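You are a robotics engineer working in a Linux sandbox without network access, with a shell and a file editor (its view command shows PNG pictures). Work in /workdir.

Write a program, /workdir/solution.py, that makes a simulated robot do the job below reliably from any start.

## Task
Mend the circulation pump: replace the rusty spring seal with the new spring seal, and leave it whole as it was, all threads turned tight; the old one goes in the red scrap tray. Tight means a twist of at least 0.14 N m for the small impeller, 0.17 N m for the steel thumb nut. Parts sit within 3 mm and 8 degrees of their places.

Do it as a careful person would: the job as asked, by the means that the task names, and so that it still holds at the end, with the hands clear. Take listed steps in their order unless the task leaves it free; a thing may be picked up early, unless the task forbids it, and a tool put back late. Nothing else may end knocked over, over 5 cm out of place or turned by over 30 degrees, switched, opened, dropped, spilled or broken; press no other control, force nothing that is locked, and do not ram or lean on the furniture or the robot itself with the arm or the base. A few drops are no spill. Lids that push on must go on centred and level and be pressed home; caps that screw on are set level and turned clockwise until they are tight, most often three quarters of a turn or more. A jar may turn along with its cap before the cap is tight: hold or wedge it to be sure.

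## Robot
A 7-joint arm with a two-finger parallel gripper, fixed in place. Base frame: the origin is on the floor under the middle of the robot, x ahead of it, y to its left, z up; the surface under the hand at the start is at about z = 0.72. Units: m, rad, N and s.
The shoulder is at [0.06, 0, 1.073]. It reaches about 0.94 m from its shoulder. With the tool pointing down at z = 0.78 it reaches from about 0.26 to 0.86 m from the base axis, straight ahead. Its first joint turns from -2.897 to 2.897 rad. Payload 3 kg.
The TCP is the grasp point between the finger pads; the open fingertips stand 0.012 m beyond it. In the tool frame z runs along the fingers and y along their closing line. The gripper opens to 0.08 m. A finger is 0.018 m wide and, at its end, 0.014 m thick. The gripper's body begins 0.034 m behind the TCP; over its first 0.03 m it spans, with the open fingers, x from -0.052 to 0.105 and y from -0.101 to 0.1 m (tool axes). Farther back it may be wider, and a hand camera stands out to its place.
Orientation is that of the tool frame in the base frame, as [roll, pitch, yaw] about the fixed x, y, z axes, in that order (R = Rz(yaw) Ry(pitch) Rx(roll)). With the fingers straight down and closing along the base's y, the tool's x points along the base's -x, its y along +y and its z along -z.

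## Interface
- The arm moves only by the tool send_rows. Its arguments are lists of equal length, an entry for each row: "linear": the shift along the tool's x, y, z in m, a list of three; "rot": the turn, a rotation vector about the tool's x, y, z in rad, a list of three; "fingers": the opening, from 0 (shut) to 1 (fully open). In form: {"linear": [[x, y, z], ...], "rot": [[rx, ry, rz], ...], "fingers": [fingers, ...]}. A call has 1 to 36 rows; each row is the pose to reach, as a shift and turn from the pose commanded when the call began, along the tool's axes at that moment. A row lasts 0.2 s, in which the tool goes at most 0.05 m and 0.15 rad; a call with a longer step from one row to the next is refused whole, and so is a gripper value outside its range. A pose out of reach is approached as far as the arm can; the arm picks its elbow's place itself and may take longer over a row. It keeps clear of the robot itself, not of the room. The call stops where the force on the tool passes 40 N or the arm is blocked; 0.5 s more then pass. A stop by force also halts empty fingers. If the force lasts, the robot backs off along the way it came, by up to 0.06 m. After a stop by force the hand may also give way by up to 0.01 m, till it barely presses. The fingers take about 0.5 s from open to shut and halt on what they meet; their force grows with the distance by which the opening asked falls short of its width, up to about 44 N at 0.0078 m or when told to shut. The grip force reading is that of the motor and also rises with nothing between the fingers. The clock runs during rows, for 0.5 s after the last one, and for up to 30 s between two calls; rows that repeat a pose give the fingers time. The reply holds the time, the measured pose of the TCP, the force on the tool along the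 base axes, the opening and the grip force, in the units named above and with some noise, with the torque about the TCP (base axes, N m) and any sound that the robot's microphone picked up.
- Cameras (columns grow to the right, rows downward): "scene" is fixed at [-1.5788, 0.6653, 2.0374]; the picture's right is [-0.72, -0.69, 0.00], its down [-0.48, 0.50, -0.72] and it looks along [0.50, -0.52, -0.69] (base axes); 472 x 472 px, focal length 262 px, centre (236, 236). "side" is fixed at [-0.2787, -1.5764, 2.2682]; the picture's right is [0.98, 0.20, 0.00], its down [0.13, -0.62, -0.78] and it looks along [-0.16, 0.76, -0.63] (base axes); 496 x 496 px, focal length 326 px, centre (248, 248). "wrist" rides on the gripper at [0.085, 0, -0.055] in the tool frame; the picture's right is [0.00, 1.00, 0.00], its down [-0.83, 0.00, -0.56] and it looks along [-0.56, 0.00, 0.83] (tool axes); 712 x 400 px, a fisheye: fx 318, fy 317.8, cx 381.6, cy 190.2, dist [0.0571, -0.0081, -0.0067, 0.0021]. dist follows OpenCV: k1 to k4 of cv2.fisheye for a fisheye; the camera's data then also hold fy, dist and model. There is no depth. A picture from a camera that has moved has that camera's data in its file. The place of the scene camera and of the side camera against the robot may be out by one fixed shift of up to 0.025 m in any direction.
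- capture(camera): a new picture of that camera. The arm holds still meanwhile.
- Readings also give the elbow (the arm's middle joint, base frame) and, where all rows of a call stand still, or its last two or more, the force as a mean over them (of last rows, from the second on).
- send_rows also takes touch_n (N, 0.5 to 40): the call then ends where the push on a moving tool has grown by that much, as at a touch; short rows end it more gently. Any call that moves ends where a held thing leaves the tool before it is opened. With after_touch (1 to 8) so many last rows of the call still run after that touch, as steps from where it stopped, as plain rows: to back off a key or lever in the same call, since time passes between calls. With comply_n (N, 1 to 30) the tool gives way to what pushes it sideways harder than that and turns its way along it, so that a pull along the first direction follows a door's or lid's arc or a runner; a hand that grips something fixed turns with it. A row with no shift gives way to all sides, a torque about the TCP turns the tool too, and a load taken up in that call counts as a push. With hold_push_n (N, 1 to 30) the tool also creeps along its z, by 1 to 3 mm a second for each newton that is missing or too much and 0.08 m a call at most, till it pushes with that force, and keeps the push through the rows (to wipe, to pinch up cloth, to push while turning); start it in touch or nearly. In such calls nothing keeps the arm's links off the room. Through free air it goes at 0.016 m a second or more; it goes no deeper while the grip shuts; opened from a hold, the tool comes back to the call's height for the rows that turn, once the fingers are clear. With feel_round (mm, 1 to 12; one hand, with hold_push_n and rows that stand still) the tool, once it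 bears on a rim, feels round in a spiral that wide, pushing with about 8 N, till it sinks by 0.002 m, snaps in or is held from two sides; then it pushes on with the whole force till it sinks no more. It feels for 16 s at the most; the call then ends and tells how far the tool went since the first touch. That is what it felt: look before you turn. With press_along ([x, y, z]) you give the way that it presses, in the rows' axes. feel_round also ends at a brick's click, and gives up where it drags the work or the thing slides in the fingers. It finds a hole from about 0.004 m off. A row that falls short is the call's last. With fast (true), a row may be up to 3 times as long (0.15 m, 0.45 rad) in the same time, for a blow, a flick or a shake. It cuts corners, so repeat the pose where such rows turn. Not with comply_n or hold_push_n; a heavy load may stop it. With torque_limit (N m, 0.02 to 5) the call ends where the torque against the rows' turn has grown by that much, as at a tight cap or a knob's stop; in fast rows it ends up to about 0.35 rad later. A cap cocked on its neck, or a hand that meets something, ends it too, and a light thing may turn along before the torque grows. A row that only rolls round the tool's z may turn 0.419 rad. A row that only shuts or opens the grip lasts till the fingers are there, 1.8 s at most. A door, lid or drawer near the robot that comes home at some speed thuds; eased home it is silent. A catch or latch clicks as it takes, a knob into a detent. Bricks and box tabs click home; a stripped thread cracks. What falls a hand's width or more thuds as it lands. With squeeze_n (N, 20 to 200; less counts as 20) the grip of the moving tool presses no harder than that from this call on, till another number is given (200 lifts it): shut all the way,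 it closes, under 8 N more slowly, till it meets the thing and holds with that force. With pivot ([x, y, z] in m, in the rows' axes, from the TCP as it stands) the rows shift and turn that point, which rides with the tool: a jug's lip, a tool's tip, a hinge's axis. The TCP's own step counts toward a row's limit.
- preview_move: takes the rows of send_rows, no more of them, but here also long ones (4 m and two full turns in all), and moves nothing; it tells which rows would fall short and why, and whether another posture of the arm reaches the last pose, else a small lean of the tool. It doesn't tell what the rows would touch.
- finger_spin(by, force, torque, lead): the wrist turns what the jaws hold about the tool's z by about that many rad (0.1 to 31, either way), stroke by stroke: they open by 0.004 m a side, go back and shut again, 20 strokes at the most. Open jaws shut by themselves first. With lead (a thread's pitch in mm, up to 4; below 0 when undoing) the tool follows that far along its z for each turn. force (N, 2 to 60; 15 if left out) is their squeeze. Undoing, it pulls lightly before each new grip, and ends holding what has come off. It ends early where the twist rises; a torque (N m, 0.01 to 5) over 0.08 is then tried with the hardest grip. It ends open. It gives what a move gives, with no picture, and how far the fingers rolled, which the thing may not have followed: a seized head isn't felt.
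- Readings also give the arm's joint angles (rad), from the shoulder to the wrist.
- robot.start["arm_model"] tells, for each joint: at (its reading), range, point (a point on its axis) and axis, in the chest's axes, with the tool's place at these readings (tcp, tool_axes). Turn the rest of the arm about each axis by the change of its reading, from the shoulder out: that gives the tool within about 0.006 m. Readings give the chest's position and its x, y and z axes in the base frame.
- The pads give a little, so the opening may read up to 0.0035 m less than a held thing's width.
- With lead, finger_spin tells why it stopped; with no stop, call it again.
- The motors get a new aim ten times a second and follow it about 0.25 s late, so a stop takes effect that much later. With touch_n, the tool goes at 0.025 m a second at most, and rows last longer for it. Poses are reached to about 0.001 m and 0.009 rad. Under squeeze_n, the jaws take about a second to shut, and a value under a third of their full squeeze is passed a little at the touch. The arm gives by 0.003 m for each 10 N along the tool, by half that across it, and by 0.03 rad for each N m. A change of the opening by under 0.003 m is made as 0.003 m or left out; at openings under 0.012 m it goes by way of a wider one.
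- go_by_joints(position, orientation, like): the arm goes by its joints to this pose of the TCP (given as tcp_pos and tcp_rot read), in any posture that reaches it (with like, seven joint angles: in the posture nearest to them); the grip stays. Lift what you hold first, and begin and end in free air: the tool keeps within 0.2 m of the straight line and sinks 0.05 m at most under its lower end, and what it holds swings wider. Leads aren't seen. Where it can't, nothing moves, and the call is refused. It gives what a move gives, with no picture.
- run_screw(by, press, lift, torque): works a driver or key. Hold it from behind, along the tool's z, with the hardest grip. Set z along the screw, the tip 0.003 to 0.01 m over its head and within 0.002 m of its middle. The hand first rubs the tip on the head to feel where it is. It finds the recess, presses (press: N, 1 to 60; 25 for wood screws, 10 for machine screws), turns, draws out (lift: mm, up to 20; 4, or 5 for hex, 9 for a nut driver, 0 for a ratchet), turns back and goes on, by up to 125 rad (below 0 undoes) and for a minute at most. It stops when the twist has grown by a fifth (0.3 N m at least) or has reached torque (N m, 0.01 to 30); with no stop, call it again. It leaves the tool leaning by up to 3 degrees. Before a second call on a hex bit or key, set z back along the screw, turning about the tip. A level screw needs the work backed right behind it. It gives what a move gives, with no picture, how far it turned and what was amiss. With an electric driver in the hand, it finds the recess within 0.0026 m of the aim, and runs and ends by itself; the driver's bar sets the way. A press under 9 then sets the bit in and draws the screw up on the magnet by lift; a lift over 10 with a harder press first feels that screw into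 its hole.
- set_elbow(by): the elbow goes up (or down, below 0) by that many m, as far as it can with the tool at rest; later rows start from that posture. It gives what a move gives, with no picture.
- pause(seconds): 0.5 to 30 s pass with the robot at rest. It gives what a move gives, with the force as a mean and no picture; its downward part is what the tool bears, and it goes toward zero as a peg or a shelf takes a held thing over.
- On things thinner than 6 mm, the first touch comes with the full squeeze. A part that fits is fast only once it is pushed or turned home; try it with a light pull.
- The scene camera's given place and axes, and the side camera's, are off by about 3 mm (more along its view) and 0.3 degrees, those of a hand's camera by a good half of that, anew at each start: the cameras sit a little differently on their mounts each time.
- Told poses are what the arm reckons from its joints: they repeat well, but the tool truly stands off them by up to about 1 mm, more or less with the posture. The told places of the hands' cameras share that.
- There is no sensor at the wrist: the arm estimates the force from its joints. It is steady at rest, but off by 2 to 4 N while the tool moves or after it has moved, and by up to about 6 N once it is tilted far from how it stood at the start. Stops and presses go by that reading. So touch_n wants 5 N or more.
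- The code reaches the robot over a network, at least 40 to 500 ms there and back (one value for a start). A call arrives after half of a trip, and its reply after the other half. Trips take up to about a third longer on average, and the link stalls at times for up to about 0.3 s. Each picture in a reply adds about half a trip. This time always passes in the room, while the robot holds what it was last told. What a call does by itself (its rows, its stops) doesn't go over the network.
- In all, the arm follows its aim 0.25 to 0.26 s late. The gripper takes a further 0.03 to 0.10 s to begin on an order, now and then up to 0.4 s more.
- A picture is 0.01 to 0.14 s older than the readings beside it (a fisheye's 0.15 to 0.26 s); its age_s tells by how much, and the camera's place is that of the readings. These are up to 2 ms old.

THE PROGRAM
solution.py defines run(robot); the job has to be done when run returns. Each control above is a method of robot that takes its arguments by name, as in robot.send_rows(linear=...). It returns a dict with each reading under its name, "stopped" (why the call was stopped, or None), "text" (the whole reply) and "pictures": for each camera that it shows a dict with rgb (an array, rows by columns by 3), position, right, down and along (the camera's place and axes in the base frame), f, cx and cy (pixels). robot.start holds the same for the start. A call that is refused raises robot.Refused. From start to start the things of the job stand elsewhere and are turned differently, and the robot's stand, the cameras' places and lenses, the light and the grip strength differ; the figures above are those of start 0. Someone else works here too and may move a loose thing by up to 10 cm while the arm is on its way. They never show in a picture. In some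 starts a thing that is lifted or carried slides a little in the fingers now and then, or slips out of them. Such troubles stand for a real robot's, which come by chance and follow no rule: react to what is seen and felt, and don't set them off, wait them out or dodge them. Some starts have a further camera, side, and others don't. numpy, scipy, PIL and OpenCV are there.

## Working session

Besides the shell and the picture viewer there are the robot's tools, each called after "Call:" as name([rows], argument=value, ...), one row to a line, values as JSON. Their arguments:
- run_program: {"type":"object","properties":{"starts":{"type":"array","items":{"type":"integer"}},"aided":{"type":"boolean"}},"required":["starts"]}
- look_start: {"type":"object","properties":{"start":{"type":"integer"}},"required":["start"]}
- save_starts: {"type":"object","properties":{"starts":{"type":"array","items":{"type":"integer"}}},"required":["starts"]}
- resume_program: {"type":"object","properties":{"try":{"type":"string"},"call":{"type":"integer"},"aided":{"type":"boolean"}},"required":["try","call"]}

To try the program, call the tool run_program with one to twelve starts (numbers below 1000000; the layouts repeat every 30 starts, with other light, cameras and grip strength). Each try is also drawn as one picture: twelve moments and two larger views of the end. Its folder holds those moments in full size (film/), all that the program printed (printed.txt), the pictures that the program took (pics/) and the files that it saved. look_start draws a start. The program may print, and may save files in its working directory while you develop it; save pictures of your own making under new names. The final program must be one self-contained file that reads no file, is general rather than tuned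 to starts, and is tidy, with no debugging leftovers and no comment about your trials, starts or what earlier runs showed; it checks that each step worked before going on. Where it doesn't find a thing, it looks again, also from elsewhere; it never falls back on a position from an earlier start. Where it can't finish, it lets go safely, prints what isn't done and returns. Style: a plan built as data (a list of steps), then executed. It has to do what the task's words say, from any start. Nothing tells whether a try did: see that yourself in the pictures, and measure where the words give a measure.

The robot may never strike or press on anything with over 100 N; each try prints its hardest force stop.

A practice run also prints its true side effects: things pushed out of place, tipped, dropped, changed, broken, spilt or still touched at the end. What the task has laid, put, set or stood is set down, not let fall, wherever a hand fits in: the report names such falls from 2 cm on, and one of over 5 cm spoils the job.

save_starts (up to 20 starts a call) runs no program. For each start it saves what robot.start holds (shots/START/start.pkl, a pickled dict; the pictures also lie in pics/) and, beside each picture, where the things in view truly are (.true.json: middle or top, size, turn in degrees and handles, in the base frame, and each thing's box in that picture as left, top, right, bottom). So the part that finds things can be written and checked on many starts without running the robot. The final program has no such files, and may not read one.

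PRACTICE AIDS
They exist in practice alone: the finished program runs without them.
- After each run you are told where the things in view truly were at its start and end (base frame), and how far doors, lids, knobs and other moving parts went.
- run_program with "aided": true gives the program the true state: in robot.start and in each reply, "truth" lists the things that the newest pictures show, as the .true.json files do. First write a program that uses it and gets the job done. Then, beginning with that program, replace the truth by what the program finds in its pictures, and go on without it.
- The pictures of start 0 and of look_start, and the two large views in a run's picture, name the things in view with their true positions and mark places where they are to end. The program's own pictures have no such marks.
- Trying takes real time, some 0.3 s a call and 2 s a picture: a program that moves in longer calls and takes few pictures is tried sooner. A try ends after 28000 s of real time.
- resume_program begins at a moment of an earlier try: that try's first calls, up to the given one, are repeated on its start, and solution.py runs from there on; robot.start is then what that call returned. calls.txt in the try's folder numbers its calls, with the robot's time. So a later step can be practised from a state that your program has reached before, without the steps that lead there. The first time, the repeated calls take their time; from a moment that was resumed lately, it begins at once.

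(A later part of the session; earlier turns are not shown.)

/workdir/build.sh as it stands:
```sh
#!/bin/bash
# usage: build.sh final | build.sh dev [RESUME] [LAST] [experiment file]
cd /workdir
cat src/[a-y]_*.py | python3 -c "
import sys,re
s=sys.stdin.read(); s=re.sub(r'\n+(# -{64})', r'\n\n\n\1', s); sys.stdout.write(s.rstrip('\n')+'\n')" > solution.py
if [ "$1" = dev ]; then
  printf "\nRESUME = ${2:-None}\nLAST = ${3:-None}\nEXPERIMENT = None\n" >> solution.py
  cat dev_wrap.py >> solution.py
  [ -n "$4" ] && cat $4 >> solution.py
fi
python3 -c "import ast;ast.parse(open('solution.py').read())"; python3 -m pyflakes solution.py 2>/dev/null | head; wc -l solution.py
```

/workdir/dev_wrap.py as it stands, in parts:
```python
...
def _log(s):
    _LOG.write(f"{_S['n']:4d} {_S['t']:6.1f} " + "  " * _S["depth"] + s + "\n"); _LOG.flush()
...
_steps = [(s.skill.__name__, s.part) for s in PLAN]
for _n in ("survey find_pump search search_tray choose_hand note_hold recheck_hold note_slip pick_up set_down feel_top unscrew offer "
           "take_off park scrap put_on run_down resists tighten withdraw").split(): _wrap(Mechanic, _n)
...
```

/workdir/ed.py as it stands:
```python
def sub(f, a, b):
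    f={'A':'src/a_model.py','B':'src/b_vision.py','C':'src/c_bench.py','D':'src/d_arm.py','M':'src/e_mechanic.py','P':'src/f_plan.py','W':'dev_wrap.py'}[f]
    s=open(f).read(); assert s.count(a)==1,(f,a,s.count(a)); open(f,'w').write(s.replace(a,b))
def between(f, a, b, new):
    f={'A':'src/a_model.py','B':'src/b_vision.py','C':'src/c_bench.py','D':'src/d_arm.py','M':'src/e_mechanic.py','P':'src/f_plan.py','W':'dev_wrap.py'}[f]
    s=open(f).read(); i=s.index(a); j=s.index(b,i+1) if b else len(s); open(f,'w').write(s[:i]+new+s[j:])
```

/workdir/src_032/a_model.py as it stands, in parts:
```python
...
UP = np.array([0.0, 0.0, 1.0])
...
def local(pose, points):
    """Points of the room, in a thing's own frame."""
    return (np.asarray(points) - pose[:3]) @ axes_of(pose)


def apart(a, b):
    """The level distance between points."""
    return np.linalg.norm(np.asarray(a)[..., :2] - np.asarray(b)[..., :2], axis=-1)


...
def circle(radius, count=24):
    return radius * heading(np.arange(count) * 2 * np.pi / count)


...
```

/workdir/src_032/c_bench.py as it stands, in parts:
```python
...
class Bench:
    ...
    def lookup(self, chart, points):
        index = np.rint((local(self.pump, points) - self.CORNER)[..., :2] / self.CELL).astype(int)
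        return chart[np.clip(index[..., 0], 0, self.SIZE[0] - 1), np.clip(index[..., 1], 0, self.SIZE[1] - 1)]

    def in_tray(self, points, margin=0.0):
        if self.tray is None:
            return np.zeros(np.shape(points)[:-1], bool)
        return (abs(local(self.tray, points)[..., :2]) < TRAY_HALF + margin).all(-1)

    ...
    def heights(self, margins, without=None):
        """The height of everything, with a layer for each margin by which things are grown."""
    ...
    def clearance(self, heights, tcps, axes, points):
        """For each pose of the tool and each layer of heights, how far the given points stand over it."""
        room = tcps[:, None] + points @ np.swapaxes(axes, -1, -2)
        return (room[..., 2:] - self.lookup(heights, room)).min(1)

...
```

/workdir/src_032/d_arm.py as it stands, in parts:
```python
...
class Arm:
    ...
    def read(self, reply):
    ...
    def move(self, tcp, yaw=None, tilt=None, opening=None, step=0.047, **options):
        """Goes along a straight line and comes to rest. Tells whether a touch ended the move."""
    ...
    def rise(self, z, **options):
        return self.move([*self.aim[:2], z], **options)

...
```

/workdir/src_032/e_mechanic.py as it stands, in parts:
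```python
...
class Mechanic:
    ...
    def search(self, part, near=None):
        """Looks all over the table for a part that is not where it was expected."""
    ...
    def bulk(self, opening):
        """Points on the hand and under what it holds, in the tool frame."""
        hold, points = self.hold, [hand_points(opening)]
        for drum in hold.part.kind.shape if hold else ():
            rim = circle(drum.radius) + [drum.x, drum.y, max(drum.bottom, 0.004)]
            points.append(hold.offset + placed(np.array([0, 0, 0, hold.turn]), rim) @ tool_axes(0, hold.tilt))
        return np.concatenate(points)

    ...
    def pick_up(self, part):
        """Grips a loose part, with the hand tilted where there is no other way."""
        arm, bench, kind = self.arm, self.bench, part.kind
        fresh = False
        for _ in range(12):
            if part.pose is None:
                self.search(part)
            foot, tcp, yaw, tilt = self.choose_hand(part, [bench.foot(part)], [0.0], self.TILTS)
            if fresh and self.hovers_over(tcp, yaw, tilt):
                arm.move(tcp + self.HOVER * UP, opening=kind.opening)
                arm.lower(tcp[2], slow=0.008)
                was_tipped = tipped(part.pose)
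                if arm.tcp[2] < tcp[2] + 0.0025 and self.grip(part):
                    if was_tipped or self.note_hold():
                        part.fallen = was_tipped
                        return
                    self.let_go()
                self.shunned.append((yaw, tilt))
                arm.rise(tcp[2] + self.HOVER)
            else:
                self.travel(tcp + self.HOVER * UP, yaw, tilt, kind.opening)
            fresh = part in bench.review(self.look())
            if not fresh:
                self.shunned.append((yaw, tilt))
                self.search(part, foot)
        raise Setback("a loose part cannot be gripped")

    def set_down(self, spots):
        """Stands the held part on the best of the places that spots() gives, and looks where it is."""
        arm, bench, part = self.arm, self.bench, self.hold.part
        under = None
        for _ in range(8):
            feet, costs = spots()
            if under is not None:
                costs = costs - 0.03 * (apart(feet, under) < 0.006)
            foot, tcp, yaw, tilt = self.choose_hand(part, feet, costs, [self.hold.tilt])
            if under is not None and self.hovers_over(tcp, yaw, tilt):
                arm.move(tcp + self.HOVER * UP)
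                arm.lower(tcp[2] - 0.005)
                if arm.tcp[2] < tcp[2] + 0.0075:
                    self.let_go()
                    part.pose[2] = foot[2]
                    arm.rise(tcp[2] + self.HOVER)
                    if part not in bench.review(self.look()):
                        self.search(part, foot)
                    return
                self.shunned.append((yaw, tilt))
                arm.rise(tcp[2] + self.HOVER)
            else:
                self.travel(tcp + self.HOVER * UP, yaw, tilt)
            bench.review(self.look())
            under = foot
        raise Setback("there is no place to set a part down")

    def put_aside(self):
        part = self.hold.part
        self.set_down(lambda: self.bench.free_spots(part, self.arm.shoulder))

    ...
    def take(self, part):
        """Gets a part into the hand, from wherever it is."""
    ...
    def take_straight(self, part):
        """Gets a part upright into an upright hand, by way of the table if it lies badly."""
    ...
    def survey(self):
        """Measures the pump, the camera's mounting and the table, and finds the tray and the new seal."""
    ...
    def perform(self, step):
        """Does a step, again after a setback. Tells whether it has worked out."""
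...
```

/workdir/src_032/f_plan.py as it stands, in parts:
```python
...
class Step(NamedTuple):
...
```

```bash
cd /workdir; python3 - <<'EOF'
import glob,re,ast
for f in sorted(glob.glob('runs/0[123]*/log.txt')):
    L=open(f).read().split('\n'); step=''
    for i,l in enumerate(L):
        if '====' in l: step=l.split('====')[1].strip()
        if 'left the tool' in l and 'DROP' not in l and not any('DROP' in x for x in L[i-2:i]):
            m=re.search(r'(\d+)r d(\[.*?\]).*-> (\[.*?\])',l); nxt=next((x for x in L[i:i+60] if '< search' in x or '< feel_top' in x),'')
            if m: print(f[5:16],step[:22].ljust(22),m[2].ljust(20),'z',round(ast.literal_eval(m[3])[2]-720),'touch' if 'touch_n' in l else '',re.sub(r' +',' ',nxt.split('<')[-1]).split(' est')[0][:40])
EOF
```

```text
022_start20 22 put on rear nut     [0.0,-0.0,-142.5]    z 143   search [48.7,258.7,0.0]
022_start23 7 take off housing     [0.0,-0.0,-72.0]     z 183 touch  feel_top -0.4 mm
023_start35 6 park rear nut        [-46.3,-202.9,-0.1]  z 159   search [-39.8,204.4,0.0]
023_start38 4 park right nut       [0.3,0.0,98.3]       z 82   search [-51.7,350.9,0.0]
024_start62                        [0.0,0.0,-5.8]       z 156 touch 
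025_start73                        [83.3,-0.0,-65.1]    z 124  
026_start78                        [-14.1,-0.3,-11.8]   z 114  
028_start81 tip left nut 0         [59.1,-97.8,-0.0]    z 174   search [7.4,125.8,0.0][-1.]
028_start81 right left nut ([8, 12 [-0.0,-0.0,-86.5]    z 103   search [103.7,100.3,12.4][319. 90.]
028_start82 tip new seal 0         [191.2,-24.6,244.9]  z 180   search [-32.8,116.1,0.0][1.]
028_start82 tip left nut 0         [-0.9,-113.8,0.0]    z 159  
028_start83 tip new seal 0         [-34.2,6.6,-5.8]     z 136   search [-67.9,-150.7,0.0][-11.]
028_start83 tip left nut 0         [-52.5,8.9,28.1]     z 123   search [9.8,114.8,0.0][12.]
028_start83 right left nut ([32, - [-411.9,85.0,219.1]  z 179   search [111.6,69.4,0.0][0.]
028_start83 right left nut ([32, - [0.0,-0.0,-86.5]     z 102   search [74.6,102.9,0.0][12.]
029_start51 tip new seal 0         [173.0,200.8,-95.5]  z 137   search [73.4,97.8,11.3][-7. 90.] (no tr
029_start51 right new seal None    [-7.3,-3.3,1.7]      z 114   search [-63.7,64.6,7.0][0.]
029_start89 right left nut ([-38,  [-9.7,10.5,-60.2]    z 76   search [-20.7,196.4,13.0][ 6. 180.]
029_start89 tip new seal 0         [147.6,78.0,188.9]   z 176   search [-63.2,163.7,11.3][336. 90.]
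030_start51 tip left nut 0         [22.0,-0.0,41.5]     z 58 touch  search [78.0,244.1,0.0][-4.]
030_start51 right left nut ([69, - [-22.2,0.0,-89.0]    z 108   search [-59.9,242.7,0.0][-4.]
030_start89 tip left nut 1         [2.2,-6.0,2.8]       z 112   search [15.6,186.8,0.0][4.]
031_start49 18 put on wear ring    [0.0,0.0,-144.5]     z 143   search [-39.2,267.7,0.0][0.]
031_start56 19 put on housing      [0.0,-0.0,-141.7]    z 192   search [-0.2,146.5,0.0][36.]
033_start11 18 put on wear ring    [0.0,-0.0,-144.5]    z 142   search [8.3,199.1,0.0][0.]
033_start11 21 put on right nut    [0.0,0.0,-158.5]     z 148   search [56.4,-124.5,0.0][-8.]
```

```bash
cd /workdir; python3 - <<'EOF'
from ed import *
sub('M','''                        part.fallen = was_tipped
                        return
''','''                        part.fallen = was_tipped
                        self.draw_in()
                        return
''')
sub('M','''    def set_down(self, spots):''','''    def draw_in(self):
        """Takes a part that was gripped near the table's edge further in, before it is lifted high."""
        arm, bench = self.arm, self.bench
        goals = arm.aim + 0.008 * UP + np.concatenate([circle(0.02), circle(0.04)])
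        clear = bench.clearance(bench.heights([0.006]), goals, arm.axes, self.bulk(arm.width))[:, 0] > 0
        gaps = bench.lookup(bench.rim_gap, goals) * clear
        if bench.lookup(bench.rim_gap, arm.aim) < min(0.05, gaps.max()):
            arm.rise(goals[0, 2])
            arm.move(goals[np.argmax(gaps)], step=0.005, touch_n=8)

    def set_down(self, spots):''')
sub('W','pick_up set_down','pick_up draw_in set_down')
EOF
cat > ex17.py <<'EOF'
def _ex(m):
    m.survey(); rng = np.random.default_rng(int(m.bench.pump[0] * 1e7) % 100000); b = m.bench
    for name in ("left nut", "new seal", "left nut", "new seal", "left nut"):
        part = m.parts[name]; _log(f"==== edge {name}")
        cells, gap = b.cells[::4, ::4], b.rim_gap[::4, ::4]
        free = (gap > 0.016) & (gap < 0.03) & ~b.in_tray(cells, 0.03) & (apart(cells, b.pump) < 0.3)
        for o in b.parts:
            if o is not part and o.pose is not None and not o.fitted: free &= apart(cells, o.pose) > 0.06
        costs = rng.random(free.sum()) * 2
        def put(m, part): m.take_straight(part); m.set_down(lambda: (cells[free], costs))
        def get(m, part):
            m.take(part); print(name, was, '->', np.round(local(b.pump, m.arm.tcp) * 1000)); m.put_aside()
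        if not m.perform(Step(put, name)): return
        was = np.round(local(b.pump, part.pose[:3]) * 1000)
        if not m.perform(Step(get, name)): return
EXPERIMENT = _ex
EOF
./build.sh dev None None ex17.py
```

```text
1631 solution.py
```

Call:
run_program(starts=[59,90,91], aided=true)

```text
start 59: the program ran to its end; ended at 400 s after 224 calls; force stops 0; side effects: none; picture: runs/034_start59/film.png
truly, at the start (base frame, m): new spring seal middle [0.487, 0.293, 0.728], turned -153.0 degrees; small pump housing middle [0.623, 0.241, 0.828], turned -45.0 degrees; steel thumb nut middle [0.667, 0.285, 0.847], turned -45.0 degrees; steel thumb nut middle [0.569, 0.254, 0.847], turned -45.0 degrees; steel thumb nut middle [0.636, 0.187, 0.847], turned -45.0 degrees; red scrap tray top [0.477, 0.511, 0.724], turned 10.0 degrees
truly, at the end (base frame, m): new spring seal middle [0.492, 0.304, 0.728], turned -153.0 degrees; small pump housing middle [0.623, 0.241, 0.828], turned -45.0 degrees; steel thumb nut middle [0.535, 0.361, 0.726], turned 98.0 degrees; red scrap tray top [0.477, 0.511, 0.724], turned 10.0 degrees; red scrap tray middle [0.477, 0.511, 0.735], turned 10.0 degrees; pump leaflet middle [0.666, 0.59, 0.853], turned -45.0 degrees
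left nut [-124. -164.    0.] -> [-104. -164.   23.]
new seal [   8. -188.    0.] -> [  19. -150.   24.]
left nut [  -3. -188.    0.] -> [ -31. -159.   24.]
new seal [-125. -177.    0.] -> [ -90. -158.   25.]
left nut [  45. -188.    0.] -> [  73. -159.   23.]

start 90: the program ran to its end; ended at 354 s after 226 calls; force stops 0; side effects: none; picture: runs/034_start90/film.png
truly, at the start (base frame, m): new spring seal middle [0.347, 0.446, 0.728], turned 7.0 degrees; small pump housing middle [0.553, 0.241, 0.828], turned -45.0 degrees; steel thumb nut middle [0.565, 0.187, 0.847], turned -45.0 degrees; red scrap tray top [0.265, 0.503, 0.724], turned 45.0 degrees; red scrap tray middle [0.265, 0.503, 0.735], turned 45.0 degrees
truly, at the end (base frame, m): new spring seal middle [0.354, 0.471, 0.728], turned -22.0 degrees; small pump housing middle [0.553, 0.241, 0.828], turned -45.0 degrees; steel thumb nut middle [0.439, 0.404, 0.726], turned 65.0 degrees; red scrap tray top [0.265, 0.503, 0.724], turned 45.0 degrees; pump leaflet middle [0.631, 0.465, 0.853], turned -49.0 degrees; red scrap tray middle [0.265, 0.503, 0.735], turned 45.0 degrees
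left nut [-124. -177.    0.] -> [ -90. -157.   23.]
new seal [-124.  208.    0.] -> [-85. 198.  24.]
left nut [-125.  171.    0.] -> [-85. 172.  23.]
new seal [-124. -128.    0.] -> [ -85. -138.   24.]
left nut [-124.  -79.    0.] -> [ -95. -107.   23.]

start 91: the program ran to its end; ended at 363 s after 224 calls; force stops 0; side effects: none; picture: runs/034_start91/film.png
truly, at the start (base frame, m): new spring seal middle [0.299, 0.527, 0.728], turned 41.0 degrees; small pump housing middle [0.517, 0.418, 0.828], turned -45.0 degrees; small impeller middle [0.52, 0.421, 0.823], turned -45.0 degrees; steel thumb nut middle [0.561, 0.462, 0.847], turned -45.0 degrees; steel thumb nut middle [0.463, 0.431, 0.847], turned -45.0 degrees; steel thumb nut middle [0.53, 0.364, 0.847], turned -45.0 degrees; red scrap tray top [0.205, 0.721, 0.724], turned -45.0 degrees
truly, at the end (base frame, m): new spring seal middle [0.285, 0.581, 0.728], turned 72.0 degrees; small pump housing middle [0.517, 0.418, 0.828], turned -45.0 degrees; steel thumb nut middle [0.388, 0.48, 0.726], turned 22.0 degrees; red scrap tray top [0.205, 0.721, 0.724], turned -45.0 degrees; pump leaflet middle [0.617, 0.67, 0.853], turned -44.0 degrees; red scrap tray middle [0.205, 0.721, 0.735], turned -45.0 degrees
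left nut [-124.  113.    0.] -> [-90. 132.  23.]
new seal [ -40. -188.    0.] -> [ -40. -147.   24.]
left nut [ -28. -187.    0.] -> [ -17. -149.   23.]
new seal [-123.  113.    0.] -> [-103.  147.   25.]
left nut [  -4. -187.    0.] -> [  -4. -147.   23.]
```

```bash
cd /workdir; ./build.sh final; cp -r src src_035; cp solution.py final_035.py; awk 'length>120{print FNR": "length}' solution.py
```

```text
1497 solution.py
```

Call:
run_program(starts=[116,117,118,119,120,121,122,123,124,125,126,127], aided=false)

```text
start 116: the program ran to its end; ended at 1109 s after 549 calls; force stops 0; side effects: none; picture: runs/035_start116/film.png
truly, at the start (base frame, m): small pump housing middle [0.588, 0.206, 0.828], turned -45.0 degrees; steel thumb nut middle [0.631, 0.249, 0.847], turned -45.0 degrees; steel thumb nut middle [0.533, 0.219, 0.847], turned -45.0 degrees; steel thumb nut middle [0.601, 0.151, 0.847], turned -45.0 degrees; red scrap tray top [0.382, 0.474, 0.724], turned -107.0 degrees
truly, at the end (base frame, m): wear ring middle [0.591, 0.209, 0.832], turned 131.0 degrees; small pump housing middle [0.588, 0.206, 0.828], turned -45.0 degrees; small impeller middle [0.59, 0.208, 0.823], turned -17.0 degrees; steel thumb nut middle [0.631, 0.249, 0.847], turned 106.0 degrees; steel thumb nut middle [0.533, 0.219, 0.847], turned -71.0 degrees; steel thumb nut middle [0.601, 0.151, 0.847], turned 150.0 degrees; rusty spring seal middle [0.382, 0.474, 0.732], turned 105.0 degrees; red scrap tray top [0.382, 0.474, 0.724], turned -107.0 degrees; pump leaflet middle [0.589, 0.569, 0.853], turned -42.0 degrees; red scrap tray middle [0.382, 0.474, 0.735], turned -107.0 degrees
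The pump is mended, and the rusty seal is in the scrap tray.

start 117: the program ran to its end; ended at 1122 s after 544 calls; force stops 0; side effects: none; picture: runs/035_start117/film.png
truly, at the start (base frame, m): new spring seal middle [0.374, 0.549, 0.728], turned 97.0 degrees; small pump housing middle [0.659, 0.347, 0.828], turned -45.0 degrees; steel thumb nut middle [0.702, 0.391, 0.847], turned -45.0 degrees; steel thumb nut middle [0.604, 0.36, 0.847], turned -45.0 degrees; steel thumb nut middle [0.671, 0.293, 0.847], turned -45.0 degrees; red scrap tray top [0.503, 0.498, 0.724], turned -112.0 degrees
truly, at the end (base frame, m): wear ring middle [0.662, 0.35, 0.832], turned 128.0 degrees; small pump housing middle [0.659, 0.347, 0.828], turned -45.0 degrees; small impeller middle [0.661, 0.35, 0.823], turned -117.0 degrees; steel thumb nut middle [0.702, 0.391, 0.847], turned 154.0 degrees; steel thumb nut middle [0.604, 0.36, 0.847], turned -100.0 degrees; steel thumb nut middle [0.671, 0.293, 0.847], turned 144.0 degrees; rusty spring seal middle [0.504, 0.498, 0.732], turned -75.0 degrees; red scrap tray top [0.503, 0.498, 0.724], turned -112.0 degrees; red scrap tray middle [0.503, 0.498, 0.735], turned -112.0 degrees; pump leaflet middle [0.738, 0.642, 0.853], turned -39.0 degrees
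The pump is mended, and the rusty seal is in the scrap tray.

start 118: the program ran to its end; ended at 1105 s after 546 calls; force stops 0; side effects: none; picture: runs/035_start118/film.png
truly, at the start (base frame, m): new spring seal middle [0.335, 0.514, 0.728], turned -156.0 degrees; small pump housing middle [0.482, 0.312, 0.828], turned -45.0 degrees; steel thumb nut middle [0.525, 0.356, 0.847], turned -45.0 degrees; steel thumb nut middle [0.427, 0.325, 0.847], turned -45.0 degrees; steel thumb nut middle [0.494, 0.257, 0.847], turned -45.0 degrees; red scrap tray top [0.178, 0.541, 0.724], turned 147.0 degrees; red scrap tray middle [0.178, 0.541, 0.735], turned 147.0 degrees
truly, at the end (base frame, m): wear ring middle [0.484, 0.314, 0.832], turned 129.0 degrees; small pump housing middle [0.482, 0.313, 0.828], turned -45.0 degrees; small impeller middle [0.484, 0.315, 0.823], turned -7.0 degrees; steel thumb nut middle [0.525, 0.356, 0.847], turned 139.0 degrees; steel thumb nut middle [0.427, 0.325, 0.847], turned -12.0 degrees; steel thumb nut middle [0.494, 0.257, 0.847], turned -136.0 degrees; rusty spring seal middle [0.179, 0.541, 0.732], turned -45.0 degrees; red scrap tray top [0.178, 0.541, 0.724], turned 147.0 degrees; pump leaflet middle [0.467, 0.615, 0.853], turned -42.0 degrees
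The pump is mended, and the rusty seal is in the scrap tray.

start 119: the program ran to its end; ended at 1106 s after 539 calls; force stops 0; side effects: none; picture: runs/035_start119/film.png
truly, at the start (base frame, m): new spring seal middle [0.487, 0.293, 0.728], turned -153.0 degrees; small pump housing middle [0.623, 0.241, 0.828], turned -45.0 degrees; steel thumb nut middle [0.569, 0.254, 0.847], turned -45.0 degrees; steel thumb nut middle [0.636, 0.187, 0.847], turned -45.0 degrees; red scrap tray top [0.477, 0.511, 0.724], turned 10.0 degrees
truly, at the end (base frame, m): wear ring middle [0.626, 0.244, 0.832], turned 146.0 degrees; small pump housing middle [0.624, 0.241, 0.828], turned -45.0 degrees; small impeller middle [0.626, 0.244, 0.823], turned -11.0 degrees; steel thumb nut middle [0.667, 0.285, 0.847], turned 123.0 degrees; steel thumb nut middle [0.569, 0.254, 0.847], turned -168.0 degrees; steel thumb nut middle [0.636, 0.187, 0.847], turned 141.0 degrees; rusty spring seal middle [0.476, 0.511, 0.732], turned -30.0 degrees; red scrap tray top [0.477, 0.511, 0.724], turned 10.0 degrees; pump leaflet middle [0.666, 0.59, 0.853], turned -45.0 degrees; red scrap tray middle [0.477, 0.511, 0.735], turned 10.0 degrees
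The pump is mended, and the rusty seal is in the scrap tray.

start 120: the program ran to its end; ended at 1261 s after 532 calls; force stops 0; side effects: none; picture: runs/035_start120/film.png
truly, at the start (base frame, m): new spring seal middle [0.347, 0.446, 0.728], turned 7.0 degrees; small pump housing middle [0.553, 0.241, 0.828], turned -45.0 degrees; steel thumb nut middle [0.596, 0.285, 0.847], turned -45.0 degrees; steel thumb nut middle [0.498, 0.254, 0.847], turned -45.0 degrees; red scrap tray top [0.265, 0.503, 0.724], turned 45.0 degrees; red scrap tray middle [0.265, 0.503, 0.735], turned 45.0 degrees
truly, at the end (base frame, m): wear ring middle [0.555, 0.244, 0.832], turned -124.0 degrees; small pump housing middle [0.553, 0.242, 0.828], turned -45.0 degrees; small impeller middle [0.555, 0.244, 0.823], turned -155.0 degrees; steel thumb nut middle [0.596, 0.285, 0.847], turned 138.0 degrees; steel thumb nut middle [0.498, 0.254, 0.847], turned -116.0 degrees; steel thumb nut middle [0.565, 0.187, 0.847], turned 175.0 degrees; rusty spring seal middle [0.265, 0.502, 0.732], turned -105.0 degrees; red scrap tray top [0.265, 0.503, 0.724], turned 45.0 degrees; pump leaflet middle [0.631, 0.465, 0.853], turned -49.0 degrees
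park right nut: the part has left the fingers
The pump is mended, and the rusty seal is in the scrap tray.

start 121: the program ran to its end; ended at 1159 s after 518 calls; force stops 0; side effects: none; picture: runs/035_start121/film.png
truly, at the start (base frame, m): new spring seal middle [0.299, 0.527, 0.728], turned 41.0 degrees; small pump housing middle [0.517, 0.418, 0.828], turned -45.0 degrees; steel thumb nut middle [0.561, 0.462, 0.847], turned -45.0 degrees; steel thumb nut middle [0.463, 0.431, 0.847], turned -45.0 degrees; steel thumb nut middle [0.53, 0.364, 0.847], turned -45.0 degrees; red scrap tray top [0.205, 0.721, 0.724], turned -45.0 degrees
truly, at the end (base frame, m): wear ring middle [0.52, 0.42, 0.832], turned 121.0 degrees; small pump housing middle [0.517, 0.419, 0.828], turned -45.0 degrees; small impeller middle [0.52, 0.421, 0.823], turned -98.0 degrees; steel thumb nut middle [0.561, 0.462, 0.847], turned 133.0 degrees; steel thumb nut middle [0.463, 0.431, 0.847], turned -75.0 degrees; steel thumb nut middle [0.53, 0.364, 0.847], turned 98.0 degrees; rusty spring seal middle [0.212, 0.713, 0.732], turned 0.0 degrees; red scrap tray top [0.205, 0.722, 0.724], turned -45.0 degrees; pump leaflet middle [0.617, 0.67, 0.853], turned -44.0 degrees
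The pump is mended, and the rusty seal is in the scrap tray.

start 122: the program ran to its end; ended at 1141 s after 550 calls; force stops 0; side effects: none; picture: runs/035_start122/film.png
truly, at the start (base frame, m): new spring seal middle [0.537, 0.525, 0.728], turned 135.0 degrees; small pump housing middle [0.623, 0.453, 0.828], turned -45.0 degrees; steel thumb nut middle [0.667, 0.497, 0.847], turned -45.0 degrees; steel thumb nut middle [0.569, 0.466, 0.847], turned -45.0 degrees; steel thumb nut middle [0.636, 0.399, 0.847], turned -45.0 degrees; red scrap tray top [0.353, 0.661, 0.724], turned -159.0 degrees
truly, at the end (base frame, m): wear ring middle [0.626, 0.456, 0.832], turned 138.0 degrees; small pump housing middle [0.624, 0.454, 0.828], turned -45.0 degrees; small impeller middle [0.626, 0.456, 0.823], turned 14.0 degrees; steel thumb nut middle [0.667, 0.497, 0.847], turned -153.0 degrees; steel thumb nut middle [0.569, 0.466, 0.847], turned -71.0 degrees; steel thumb nut middle [0.636, 0.399, 0.847], turned -4.0 degrees; rusty spring seal middle [0.354, 0.662, 0.732], turned -15.0 degrees; red scrap tray top [0.353, 0.661, 0.724], turned -159.0 degrees; pump leaflet middle [0.722, 0.702, 0.853], turned -45.0 degrees; red scrap tray middle [0.353, 0.661, 0.735], turned -159.0 degrees
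put on right nut: the part has left the fingers
The pump is mended, and the rusty seal is in the scrap tray.

start 123: the program ran to its end; ended at 1105 s after 537 calls; force stops 0; side effects: none; picture: runs/035_start123/film.png
truly, at the start (base frame, m): new spring seal middle [0.538, 0.588, 0.728], turned -74.0 degrees; small pump housing middle [0.588, 0.418, 0.828], turned -45.0 degrees; steel thumb nut middle [0.631, 0.462, 0.847], turned -45.0 degrees; steel thumb nut middle [0.533, 0.431, 0.847], turned -45.0 degrees; steel thumb nut middle [0.601, 0.364, 0.847], turned -45.0 degrees; red scrap tray top [0.317, 0.677, 0.724], turned -77.0 degrees; red scrap tray middle [0.317, 0.677, 0.735], turned -77.0 degrees
truly, at the end (base frame, m): wear ring middle [0.591, 0.421, 0.832], turned -78.0 degrees; small pump housing middle [0.589, 0.418, 0.828], turned -45.0 degrees; small impeller middle [0.59, 0.421, 0.823], turned -167.0 degrees; steel thumb nut middle [0.631, 0.462, 0.847], turned 141.0 degrees; steel thumb nut middle [0.533, 0.431, 0.847], turned -105.0 degrees; steel thumb nut middle [0.601, 0.364, 0.847], turned 112.0 degrees; rusty spring seal middle [0.318, 0.677, 0.732], turned -45.0 degrees; red scrap tray top [0.317, 0.677, 0.724], turned -77.0 degrees; pump leaflet middle [0.668, 0.69, 0.853], turned -36.0 degrees; red scrap tray middle [0.317, 0.677, 0.735], turned -77.0 degrees
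The pump is mended, and the rusty seal is in the scrap tray.

start 124: the program ran to its end; ended at 1079 s after 545 calls; force stops 0; side effects: none; picture: runs/035_start124/film.png
truly, at the start (base frame, m): new spring seal middle [0.423, 0.546, 0.728], turned -180.0 degrees; small pump housing middle [0.588, 0.418, 0.828], turned -45.0 degrees; steel thumb nut middle [0.631, 0.462, 0.847], turned -45.0 degrees; steel thumb nut middle [0.533, 0.431, 0.847], turned -45.0 degrees; steel thumb nut middle [0.601, 0.364, 0.847], turned -45.0 degrees; red scrap tray top [0.452, 0.67, 0.724], turned -8.0 degrees
truly, at the end (base frame, m): wear ring middle [0.59, 0.421, 0.832], turned 130.0 degrees; small pump housing middle [0.589, 0.418, 0.828], turned -45.0 degrees; small impeller middle [0.59, 0.421, 0.823], turned 24.0 degrees; steel thumb nut middle [0.631, 0.462, 0.847], turned -171.0 degrees; steel thumb nut middle [0.533, 0.431, 0.847], turned -75.0 degrees; steel thumb nut middle [0.601, 0.364, 0.847], turned 135.0 degrees; rusty spring seal middle [0.452, 0.671, 0.732], turned -45.0 degrees; red scrap tray top [0.452, 0.67, 0.724], turned -8.0 degrees; red scrap tray middle [0.452, 0.67, 0.735], turned -8.0 degrees; pump leaflet middle [0.636, 0.761, 0.853], turned -45.0 degrees
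The pump is mended, and the rusty seal is in the scrap tray.

start 125: the program ran to its end; ended at 1054 s after 539 calls; force stops 0; side effects: none; picture: runs/035_start125/film.png
truly, at the start (base frame, m): new spring seal middle [0.513, 0.387, 0.728], turned -92.0 degrees; small pump housing middle [0.623, 0.241, 0.828], turned -45.0 degrees; steel thumb nut middle [0.667, 0.285, 0.847], turned -45.0 degrees; steel thumb nut middle [0.569, 0.254, 0.847], turned -45.0 degrees; steel thumb nut middle [0.636, 0.187, 0.847], turned -45.0 degrees; red scrap tray top [0.409, 0.496, 0.724], turned 94.0 degrees
truly, at the end (base frame, m): wear ring middle [0.626, 0.244, 0.832], turned -176.0 degrees; small pump housing middle [0.624, 0.241, 0.828], turned -45.0 degrees; small impeller middle [0.626, 0.244, 0.823], turned -40.0 degrees; steel thumb nut middle [0.667, 0.285, 0.847], turned 128.0 degrees; steel thumb nut middle [0.569, 0.254, 0.847], turned -74.0 degrees; steel thumb nut middle [0.636, 0.187, 0.847], turned 131.0 degrees; rusty spring seal middle [0.409, 0.496, 0.732], turned -45.0 degrees; red scrap tray top [0.409, 0.497, 0.724], turned 94.0 degrees; pump leaflet middle [0.641, 0.608, 0.853], turned -47.0 degrees; red scrap tray middle [0.409, 0.497, 0.735], turned 94.0 degrees
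The pump is mended, and the rusty seal is in the scrap tray.

start 126: the program ran to its end; ended at 1170 s after 545 calls; force stops 0; side effects: none; picture: runs/035_start126/film.png
truly, at the start (base frame, m): new spring seal middle [0.338, 0.415, 0.728], turned 102.0 degrees; small pump housing middle [0.553, 0.312, 0.828], turned -45.0 degrees; steel thumb nut middle [0.596, 0.356, 0.847], turned -45.0 degrees; steel thumb nut middle [0.498, 0.325, 0.847], turned -45.0 degrees; steel thumb nut middle [0.565, 0.257, 0.847], turned -45.0 degrees; red scrap tray top [0.468, 0.492, 0.724], turned 118.0 degrees; red scrap tray middle [0.468, 0.492, 0.735], turned 118.0 degrees
truly, at the end (base frame, m): wear ring middle [0.556, 0.314, 0.832], turned 134.0 degrees; small pump housing middle [0.553, 0.313, 0.828], turned -45.0 degrees; small impeller middle [0.555, 0.315, 0.823], turned 41.0 degrees; steel thumb nut middle [0.596, 0.356, 0.847], turned 129.0 degrees; steel thumb nut middle [0.498, 0.325, 0.847], turned -48.0 degrees; steel thumb nut middle [0.565, 0.257, 0.847], turned 152.0 degrees; rusty spring seal middle [0.469, 0.492, 0.732], turned -45.0 degrees; red scrap tray top [0.468, 0.492, 0.724], turned 118.0 degrees; red scrap tray middle [0.468, 0.492, 0.735], turned 118.0 degrees; pump leaflet middle [0.631, 0.631, 0.853], turned -46.0 degrees
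The pump is mended, and the rusty seal is in the scrap tray.

start 127: the program ran to its end; ended at 1109 s after 553 calls; force stops 0; side effects: none; picture: runs/035_start127/film.png
truly, at the start (base frame, m): new spring seal middle [0.623, 0.509, 0.728], turned -28.0 degrees; small pump housing middle [0.623, 0.312, 0.828], turned -45.0 degrees; steel thumb nut middle [0.667, 0.356, 0.847], turned -45.0 degrees; steel thumb nut middle [0.569, 0.325, 0.847], turned -45.0 degrees; steel thumb nut middle [0.636, 0.257, 0.847], turned -45.0 degrees; red scrap tray top [0.482, 0.412, 0.724], turned -15.0 degrees; red scrap tray middle [0.482, 0.412, 0.735], turned -15.0 degrees
truly, at the end (base frame, m): wear ring middle [0.626, 0.315, 0.832], turned 130.0 degrees; small pump housing middle [0.624, 0.312, 0.828], turned -45.0 degrees; small impeller middle [0.626, 0.315, 0.823], turned 3.0 degrees; steel thumb nut middle [0.667, 0.356, 0.847], turned 138.0 degrees; steel thumb nut middle [0.569, 0.325, 0.847], turned -83.0 degrees; steel thumb nut middle [0.636, 0.257, 0.847], turned 133.0 degrees; rusty spring seal middle [0.482, 0.412, 0.732], turned -45.0 degrees; red scrap tray top [0.482, 0.412, 0.724], turned -15.0 degrees; red scrap tray middle [0.482, 0.412, 0.735], turned -15.0 degrees; pump leaflet middle [0.684, 0.644, 0.853], turned -43.0 degrees
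The pump is mended, and the rusty seal is in the scrap tray.
```

```bash
cd /workdir && cmp solution.py final_035.py && echo same && wc -l solution.py && ls -d */ | head -80 && ls -t | head -20
```

```text
same
1497 solution.py
pics/
runs/
shots/
src/
src_018/
src_022/
src_023/
src_027/
src_029/
src_030/
src_031/
src_032/
src_035/
start0/
v/
runs
final_035.py
src_035
solution.py
ex17.py
dev_wrap.py
final_032.py
src_032
ex16.py
src_031
t38.py
t37.py
t34.py
src_030
src_029
t36.py
t35.py
t33.py
scores.pkl
t32.py
```

```bash
cd /workdir && ls -t runs | head -16 && ls runs/$(ls -t runs | head -1) && sed -n 1,120p solution.py
```

```text
035_start120
035_start117
035_start122
035_start126
035_start121
035_start127
035_start118
035_start119
035_start116
035_start123
035_start124
035_start125
034_start59
034_start91
034_start90
033_start111
calls.txt
film
film.png
pics
printed.txt
solution.py
"""Mends the circulation pump: strips it, swaps the spring seal, builds it up and tightens it.

The wrist camera finds the pump and every loose part; touch confirms heights and twist.
Lengths are in m. A pose is [x, y, z, yaw] of a part's underside; a tipped part has a pitch too.
"""
from dataclasses import dataclass
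from itertools import product
from typing import NamedTuple

import cv2
import numpy as np
from scipy import ndimage
from scipy.optimize import least_squares
from scipy.spatial.transform import Rotation

UP = np.array([0.0, 0.0, 1.0])
TABLE_GUESS = 0.72
FINGERTIP = 0.012
FULL_OPENING = 0.08


class Setback(Exception):
    """A step has gone wrong."""


class Cramped(Setback):
    """There is no room for the hand."""


class Slipped(Setback):
    """The held part has left the fingers."""


# ---------------------------------------------------------------- shapes

class Drum(NamedTuple):
    """An upright cylinder in a part's own frame; a plain one shows no edges while the part stands."""
    radius: float
    bottom: float
    top: float
    bore: float = 0.0
    x: float = 0.0
    y: float = 0.0
    plain: bool = False


STUD_ANGLES = np.radians([125.0, -125.0, 0.0])
STUDS = 0.058 * np.c_[np.cos(STUD_ANGLES), np.sin(STUD_ANGLES)]

JIG = (Drum(0.049, 0, 0.074), Drum(0.005, 0, 0.099),
       *(Drum(0.009, 0.06, 0.068, 0, x, y) for x, y in STUDS),
       *(Drum(0.003, 0, 0.132, 0, x, y) for x, y in STUDS))
PLATE_HALF, PLATE_TOP = 0.068, 0.007
TRAY_HALF, TRAY_FLOOR, TRAY_RIM = np.array([0.06, 0.05]), 0.004, 0.03


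class Kind(NamedTuple):
    """What is known of a sort of part. It is gripped by the first drum of its shape."""
    shape: tuple
    seat: float            # its underside over the table when it is fitted
    grip: float            # the TCP over its underside
    entry: float           # the height over the seat below which it may meet the pump
    face: tuple            # inner radius, outer radius and height of a face of even colour
    tint: tuple            # that face's lightness, redness and blueness against the table (from, to)
    feeler: float          # the opening at which the fingertips land on its top
    rest: float = 0.0      # the height over the seat at which its thread or push fit begins
    turns: float = 0.0     # of its thread
    twist: float = 0.0     # N m that count as tight
    push: float = 7.0      # N with which it is pressed home
    keyed: bool = False    # its yaw matters
    tumbles: bool = False  # it may lie on its side after a fall
    one_way: bool = False  # or upside down, which for it is not the same as upright

    @property
    def width(self):
        return 2 * self.shape[0].radius

    @property
    def height(self):
        return self.shape[0].top

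    @property
    def footprint(self):
        return max(drum.radius for drum in self.shape)

    @property
    def opening(self):
        return self.width + 0.01

    def grip_height(self, tilt):
        """The TCP over the underside, with the corners of tilted fingers clear of the ground."""
        return np.maximum(self.grip, 0.0015 + FINGERTIP * np.cos(tilt) + 0.0105 * abs(np.sin(tilt)))


NUT = Kind(shape=(Drum(0.0124, 0.005, 0.013, 0.0033), Drum(0.0075, 0, 0.005, 0.0033, plain=True)),
           seat=0.121, grip=0.0155, entry=0.011, face=(0.004, 0.011, 0.013),
           tint=((-1.0, 2), (-0.25, 0.05), (0.06, 0.45)), feeler=0.0, rest=0.0063, turns=6.1, twist=0.17,
           tumbles=True, one_way=True)
HOUSING = Kind(shape=(Drum(0.0205, 0.054, 0.080, 0.0157), Drum(0.0452, 0, 0.054),
                      *(Drum(0.009, 0.047, 0.053, 0.004, x, y) for x, y in STUDS),
                      *(Drum(0.008, 0.047, 0.053, 0, 0.86 * x, 0.86 * y, True) for x, y in STUDS),
                      *(Drum(0.011, 0.018, 0.040, 0, x, 0, True) for x in (-0.046, -0.056, -0.066))),
               seat=0.068, grip=0.074, entry=0.064, face=(0.022, 0.043, 0.054),
               tint=((-4, -0.7), (-0.25, 0.25), (-0.1, 0.5)), feeler=0.024, push=10.0, keyed=True)
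RING = Kind(shape=(Drum(0.0193, 0, 0.0084, 0.0155),),
            seat=0.1074, grip=0.0135, entry=0.011, face=(0.0155, 0.019, 0.0084),
            tint=((-1.5, 2), (0.0, 0.45), (-3, -0.25)), feeler=0.034)
IMPELLER = Kind(shape=(Drum(0.015, 0.0205, 0.031, 0.0115), Drum(0.0282, 0.0076, 0.019)),
                seat=0.087, grip=0.0335, entry=0.012, face=(0.017, 0.027, 0.02),
                tint=((-0.7, 2), (-0.15, 0.05), (0.035, 0.3)), feeler=0.013, rest=0.0045, turns=3.2, twist=0.14)
NEW_SEAL = Kind(shape=(Drum(0.0113, 0, 0.016, 0.005),),
                seat=0.071, grip=0.0165, entry=0.028, face=(0.005, 0.0095, 0.016),
                tint=((-1.2, 2), (-3, -0.13), (0.28, 3)), feeler=0.015, rest=0.016, push=22.0, tumbles=True)
OLD_SEAL = NEW_SEAL._replace(tint=((-4, -0.5), (-0.2, 0.5), (-0.4, 0.4)))


@dataclass(eq=False)
class Part:
    kind: Kind
    home: np.ndarray         # its pose in the whole pump
```

View /workdir/runs/035_start120/film.png

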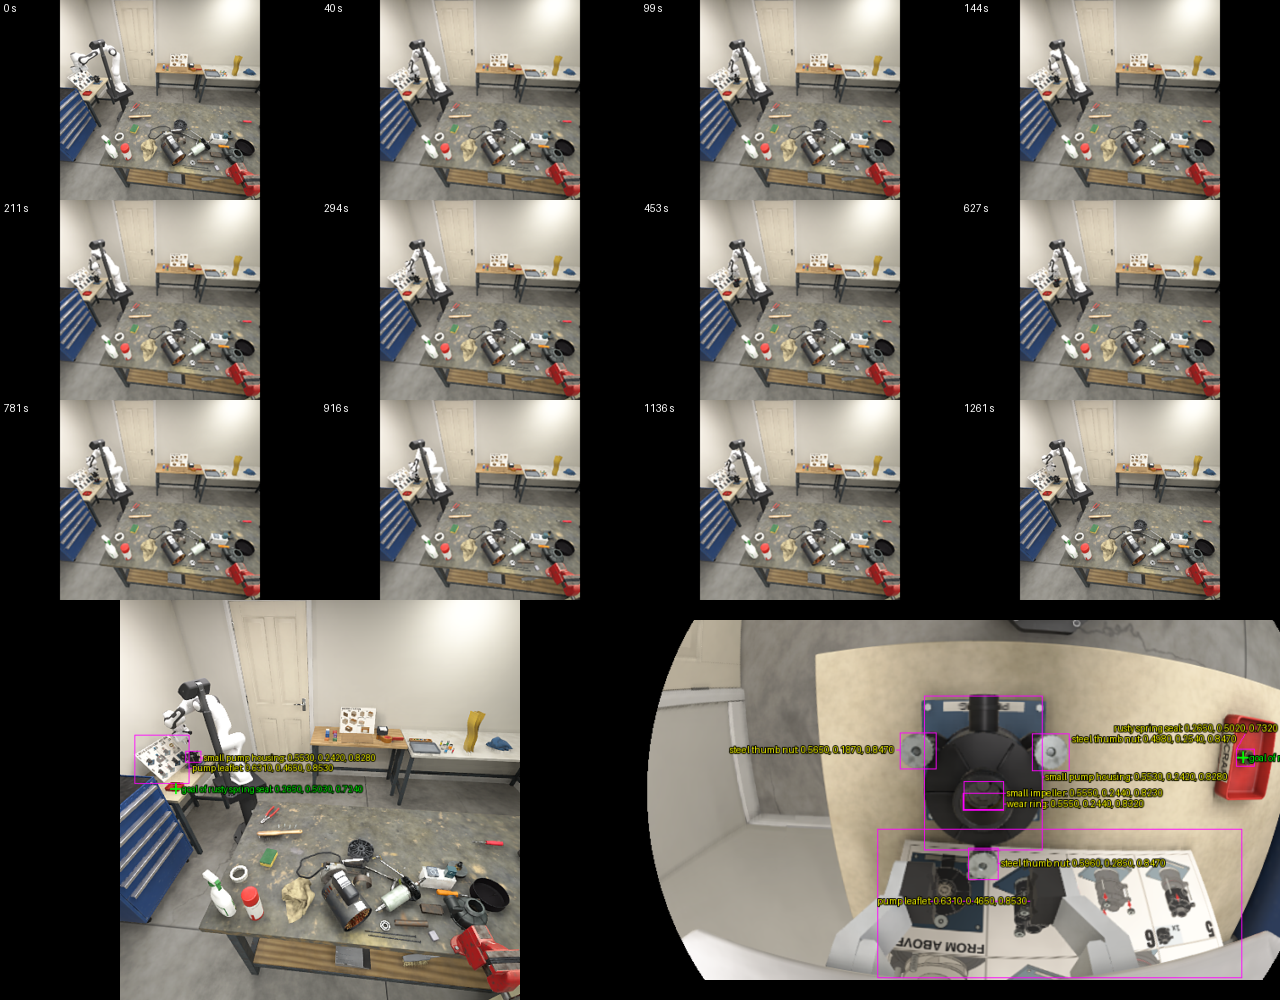

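```bash
cd /workdir && for s in 120 122 117; do echo "== $s"; cat runs/035_start$s/printed.txt; tail -1 runs/035_start$s/calls.txt | cut -c1-200; done
```

```text
== 120
park right nut: the part has left the fingers
The pump is mended, and the rusty seal is in the scrap tray.
532 1261.1 s capture
== 122
put on right nut: the part has left the fingers
The pump is mended, and the rusty seal is in the scrap tray.
550 1140.7 s capture
== 117
The pump is mended, and the rusty seal is in the scrap tray.
544 1122.1 s capture
```

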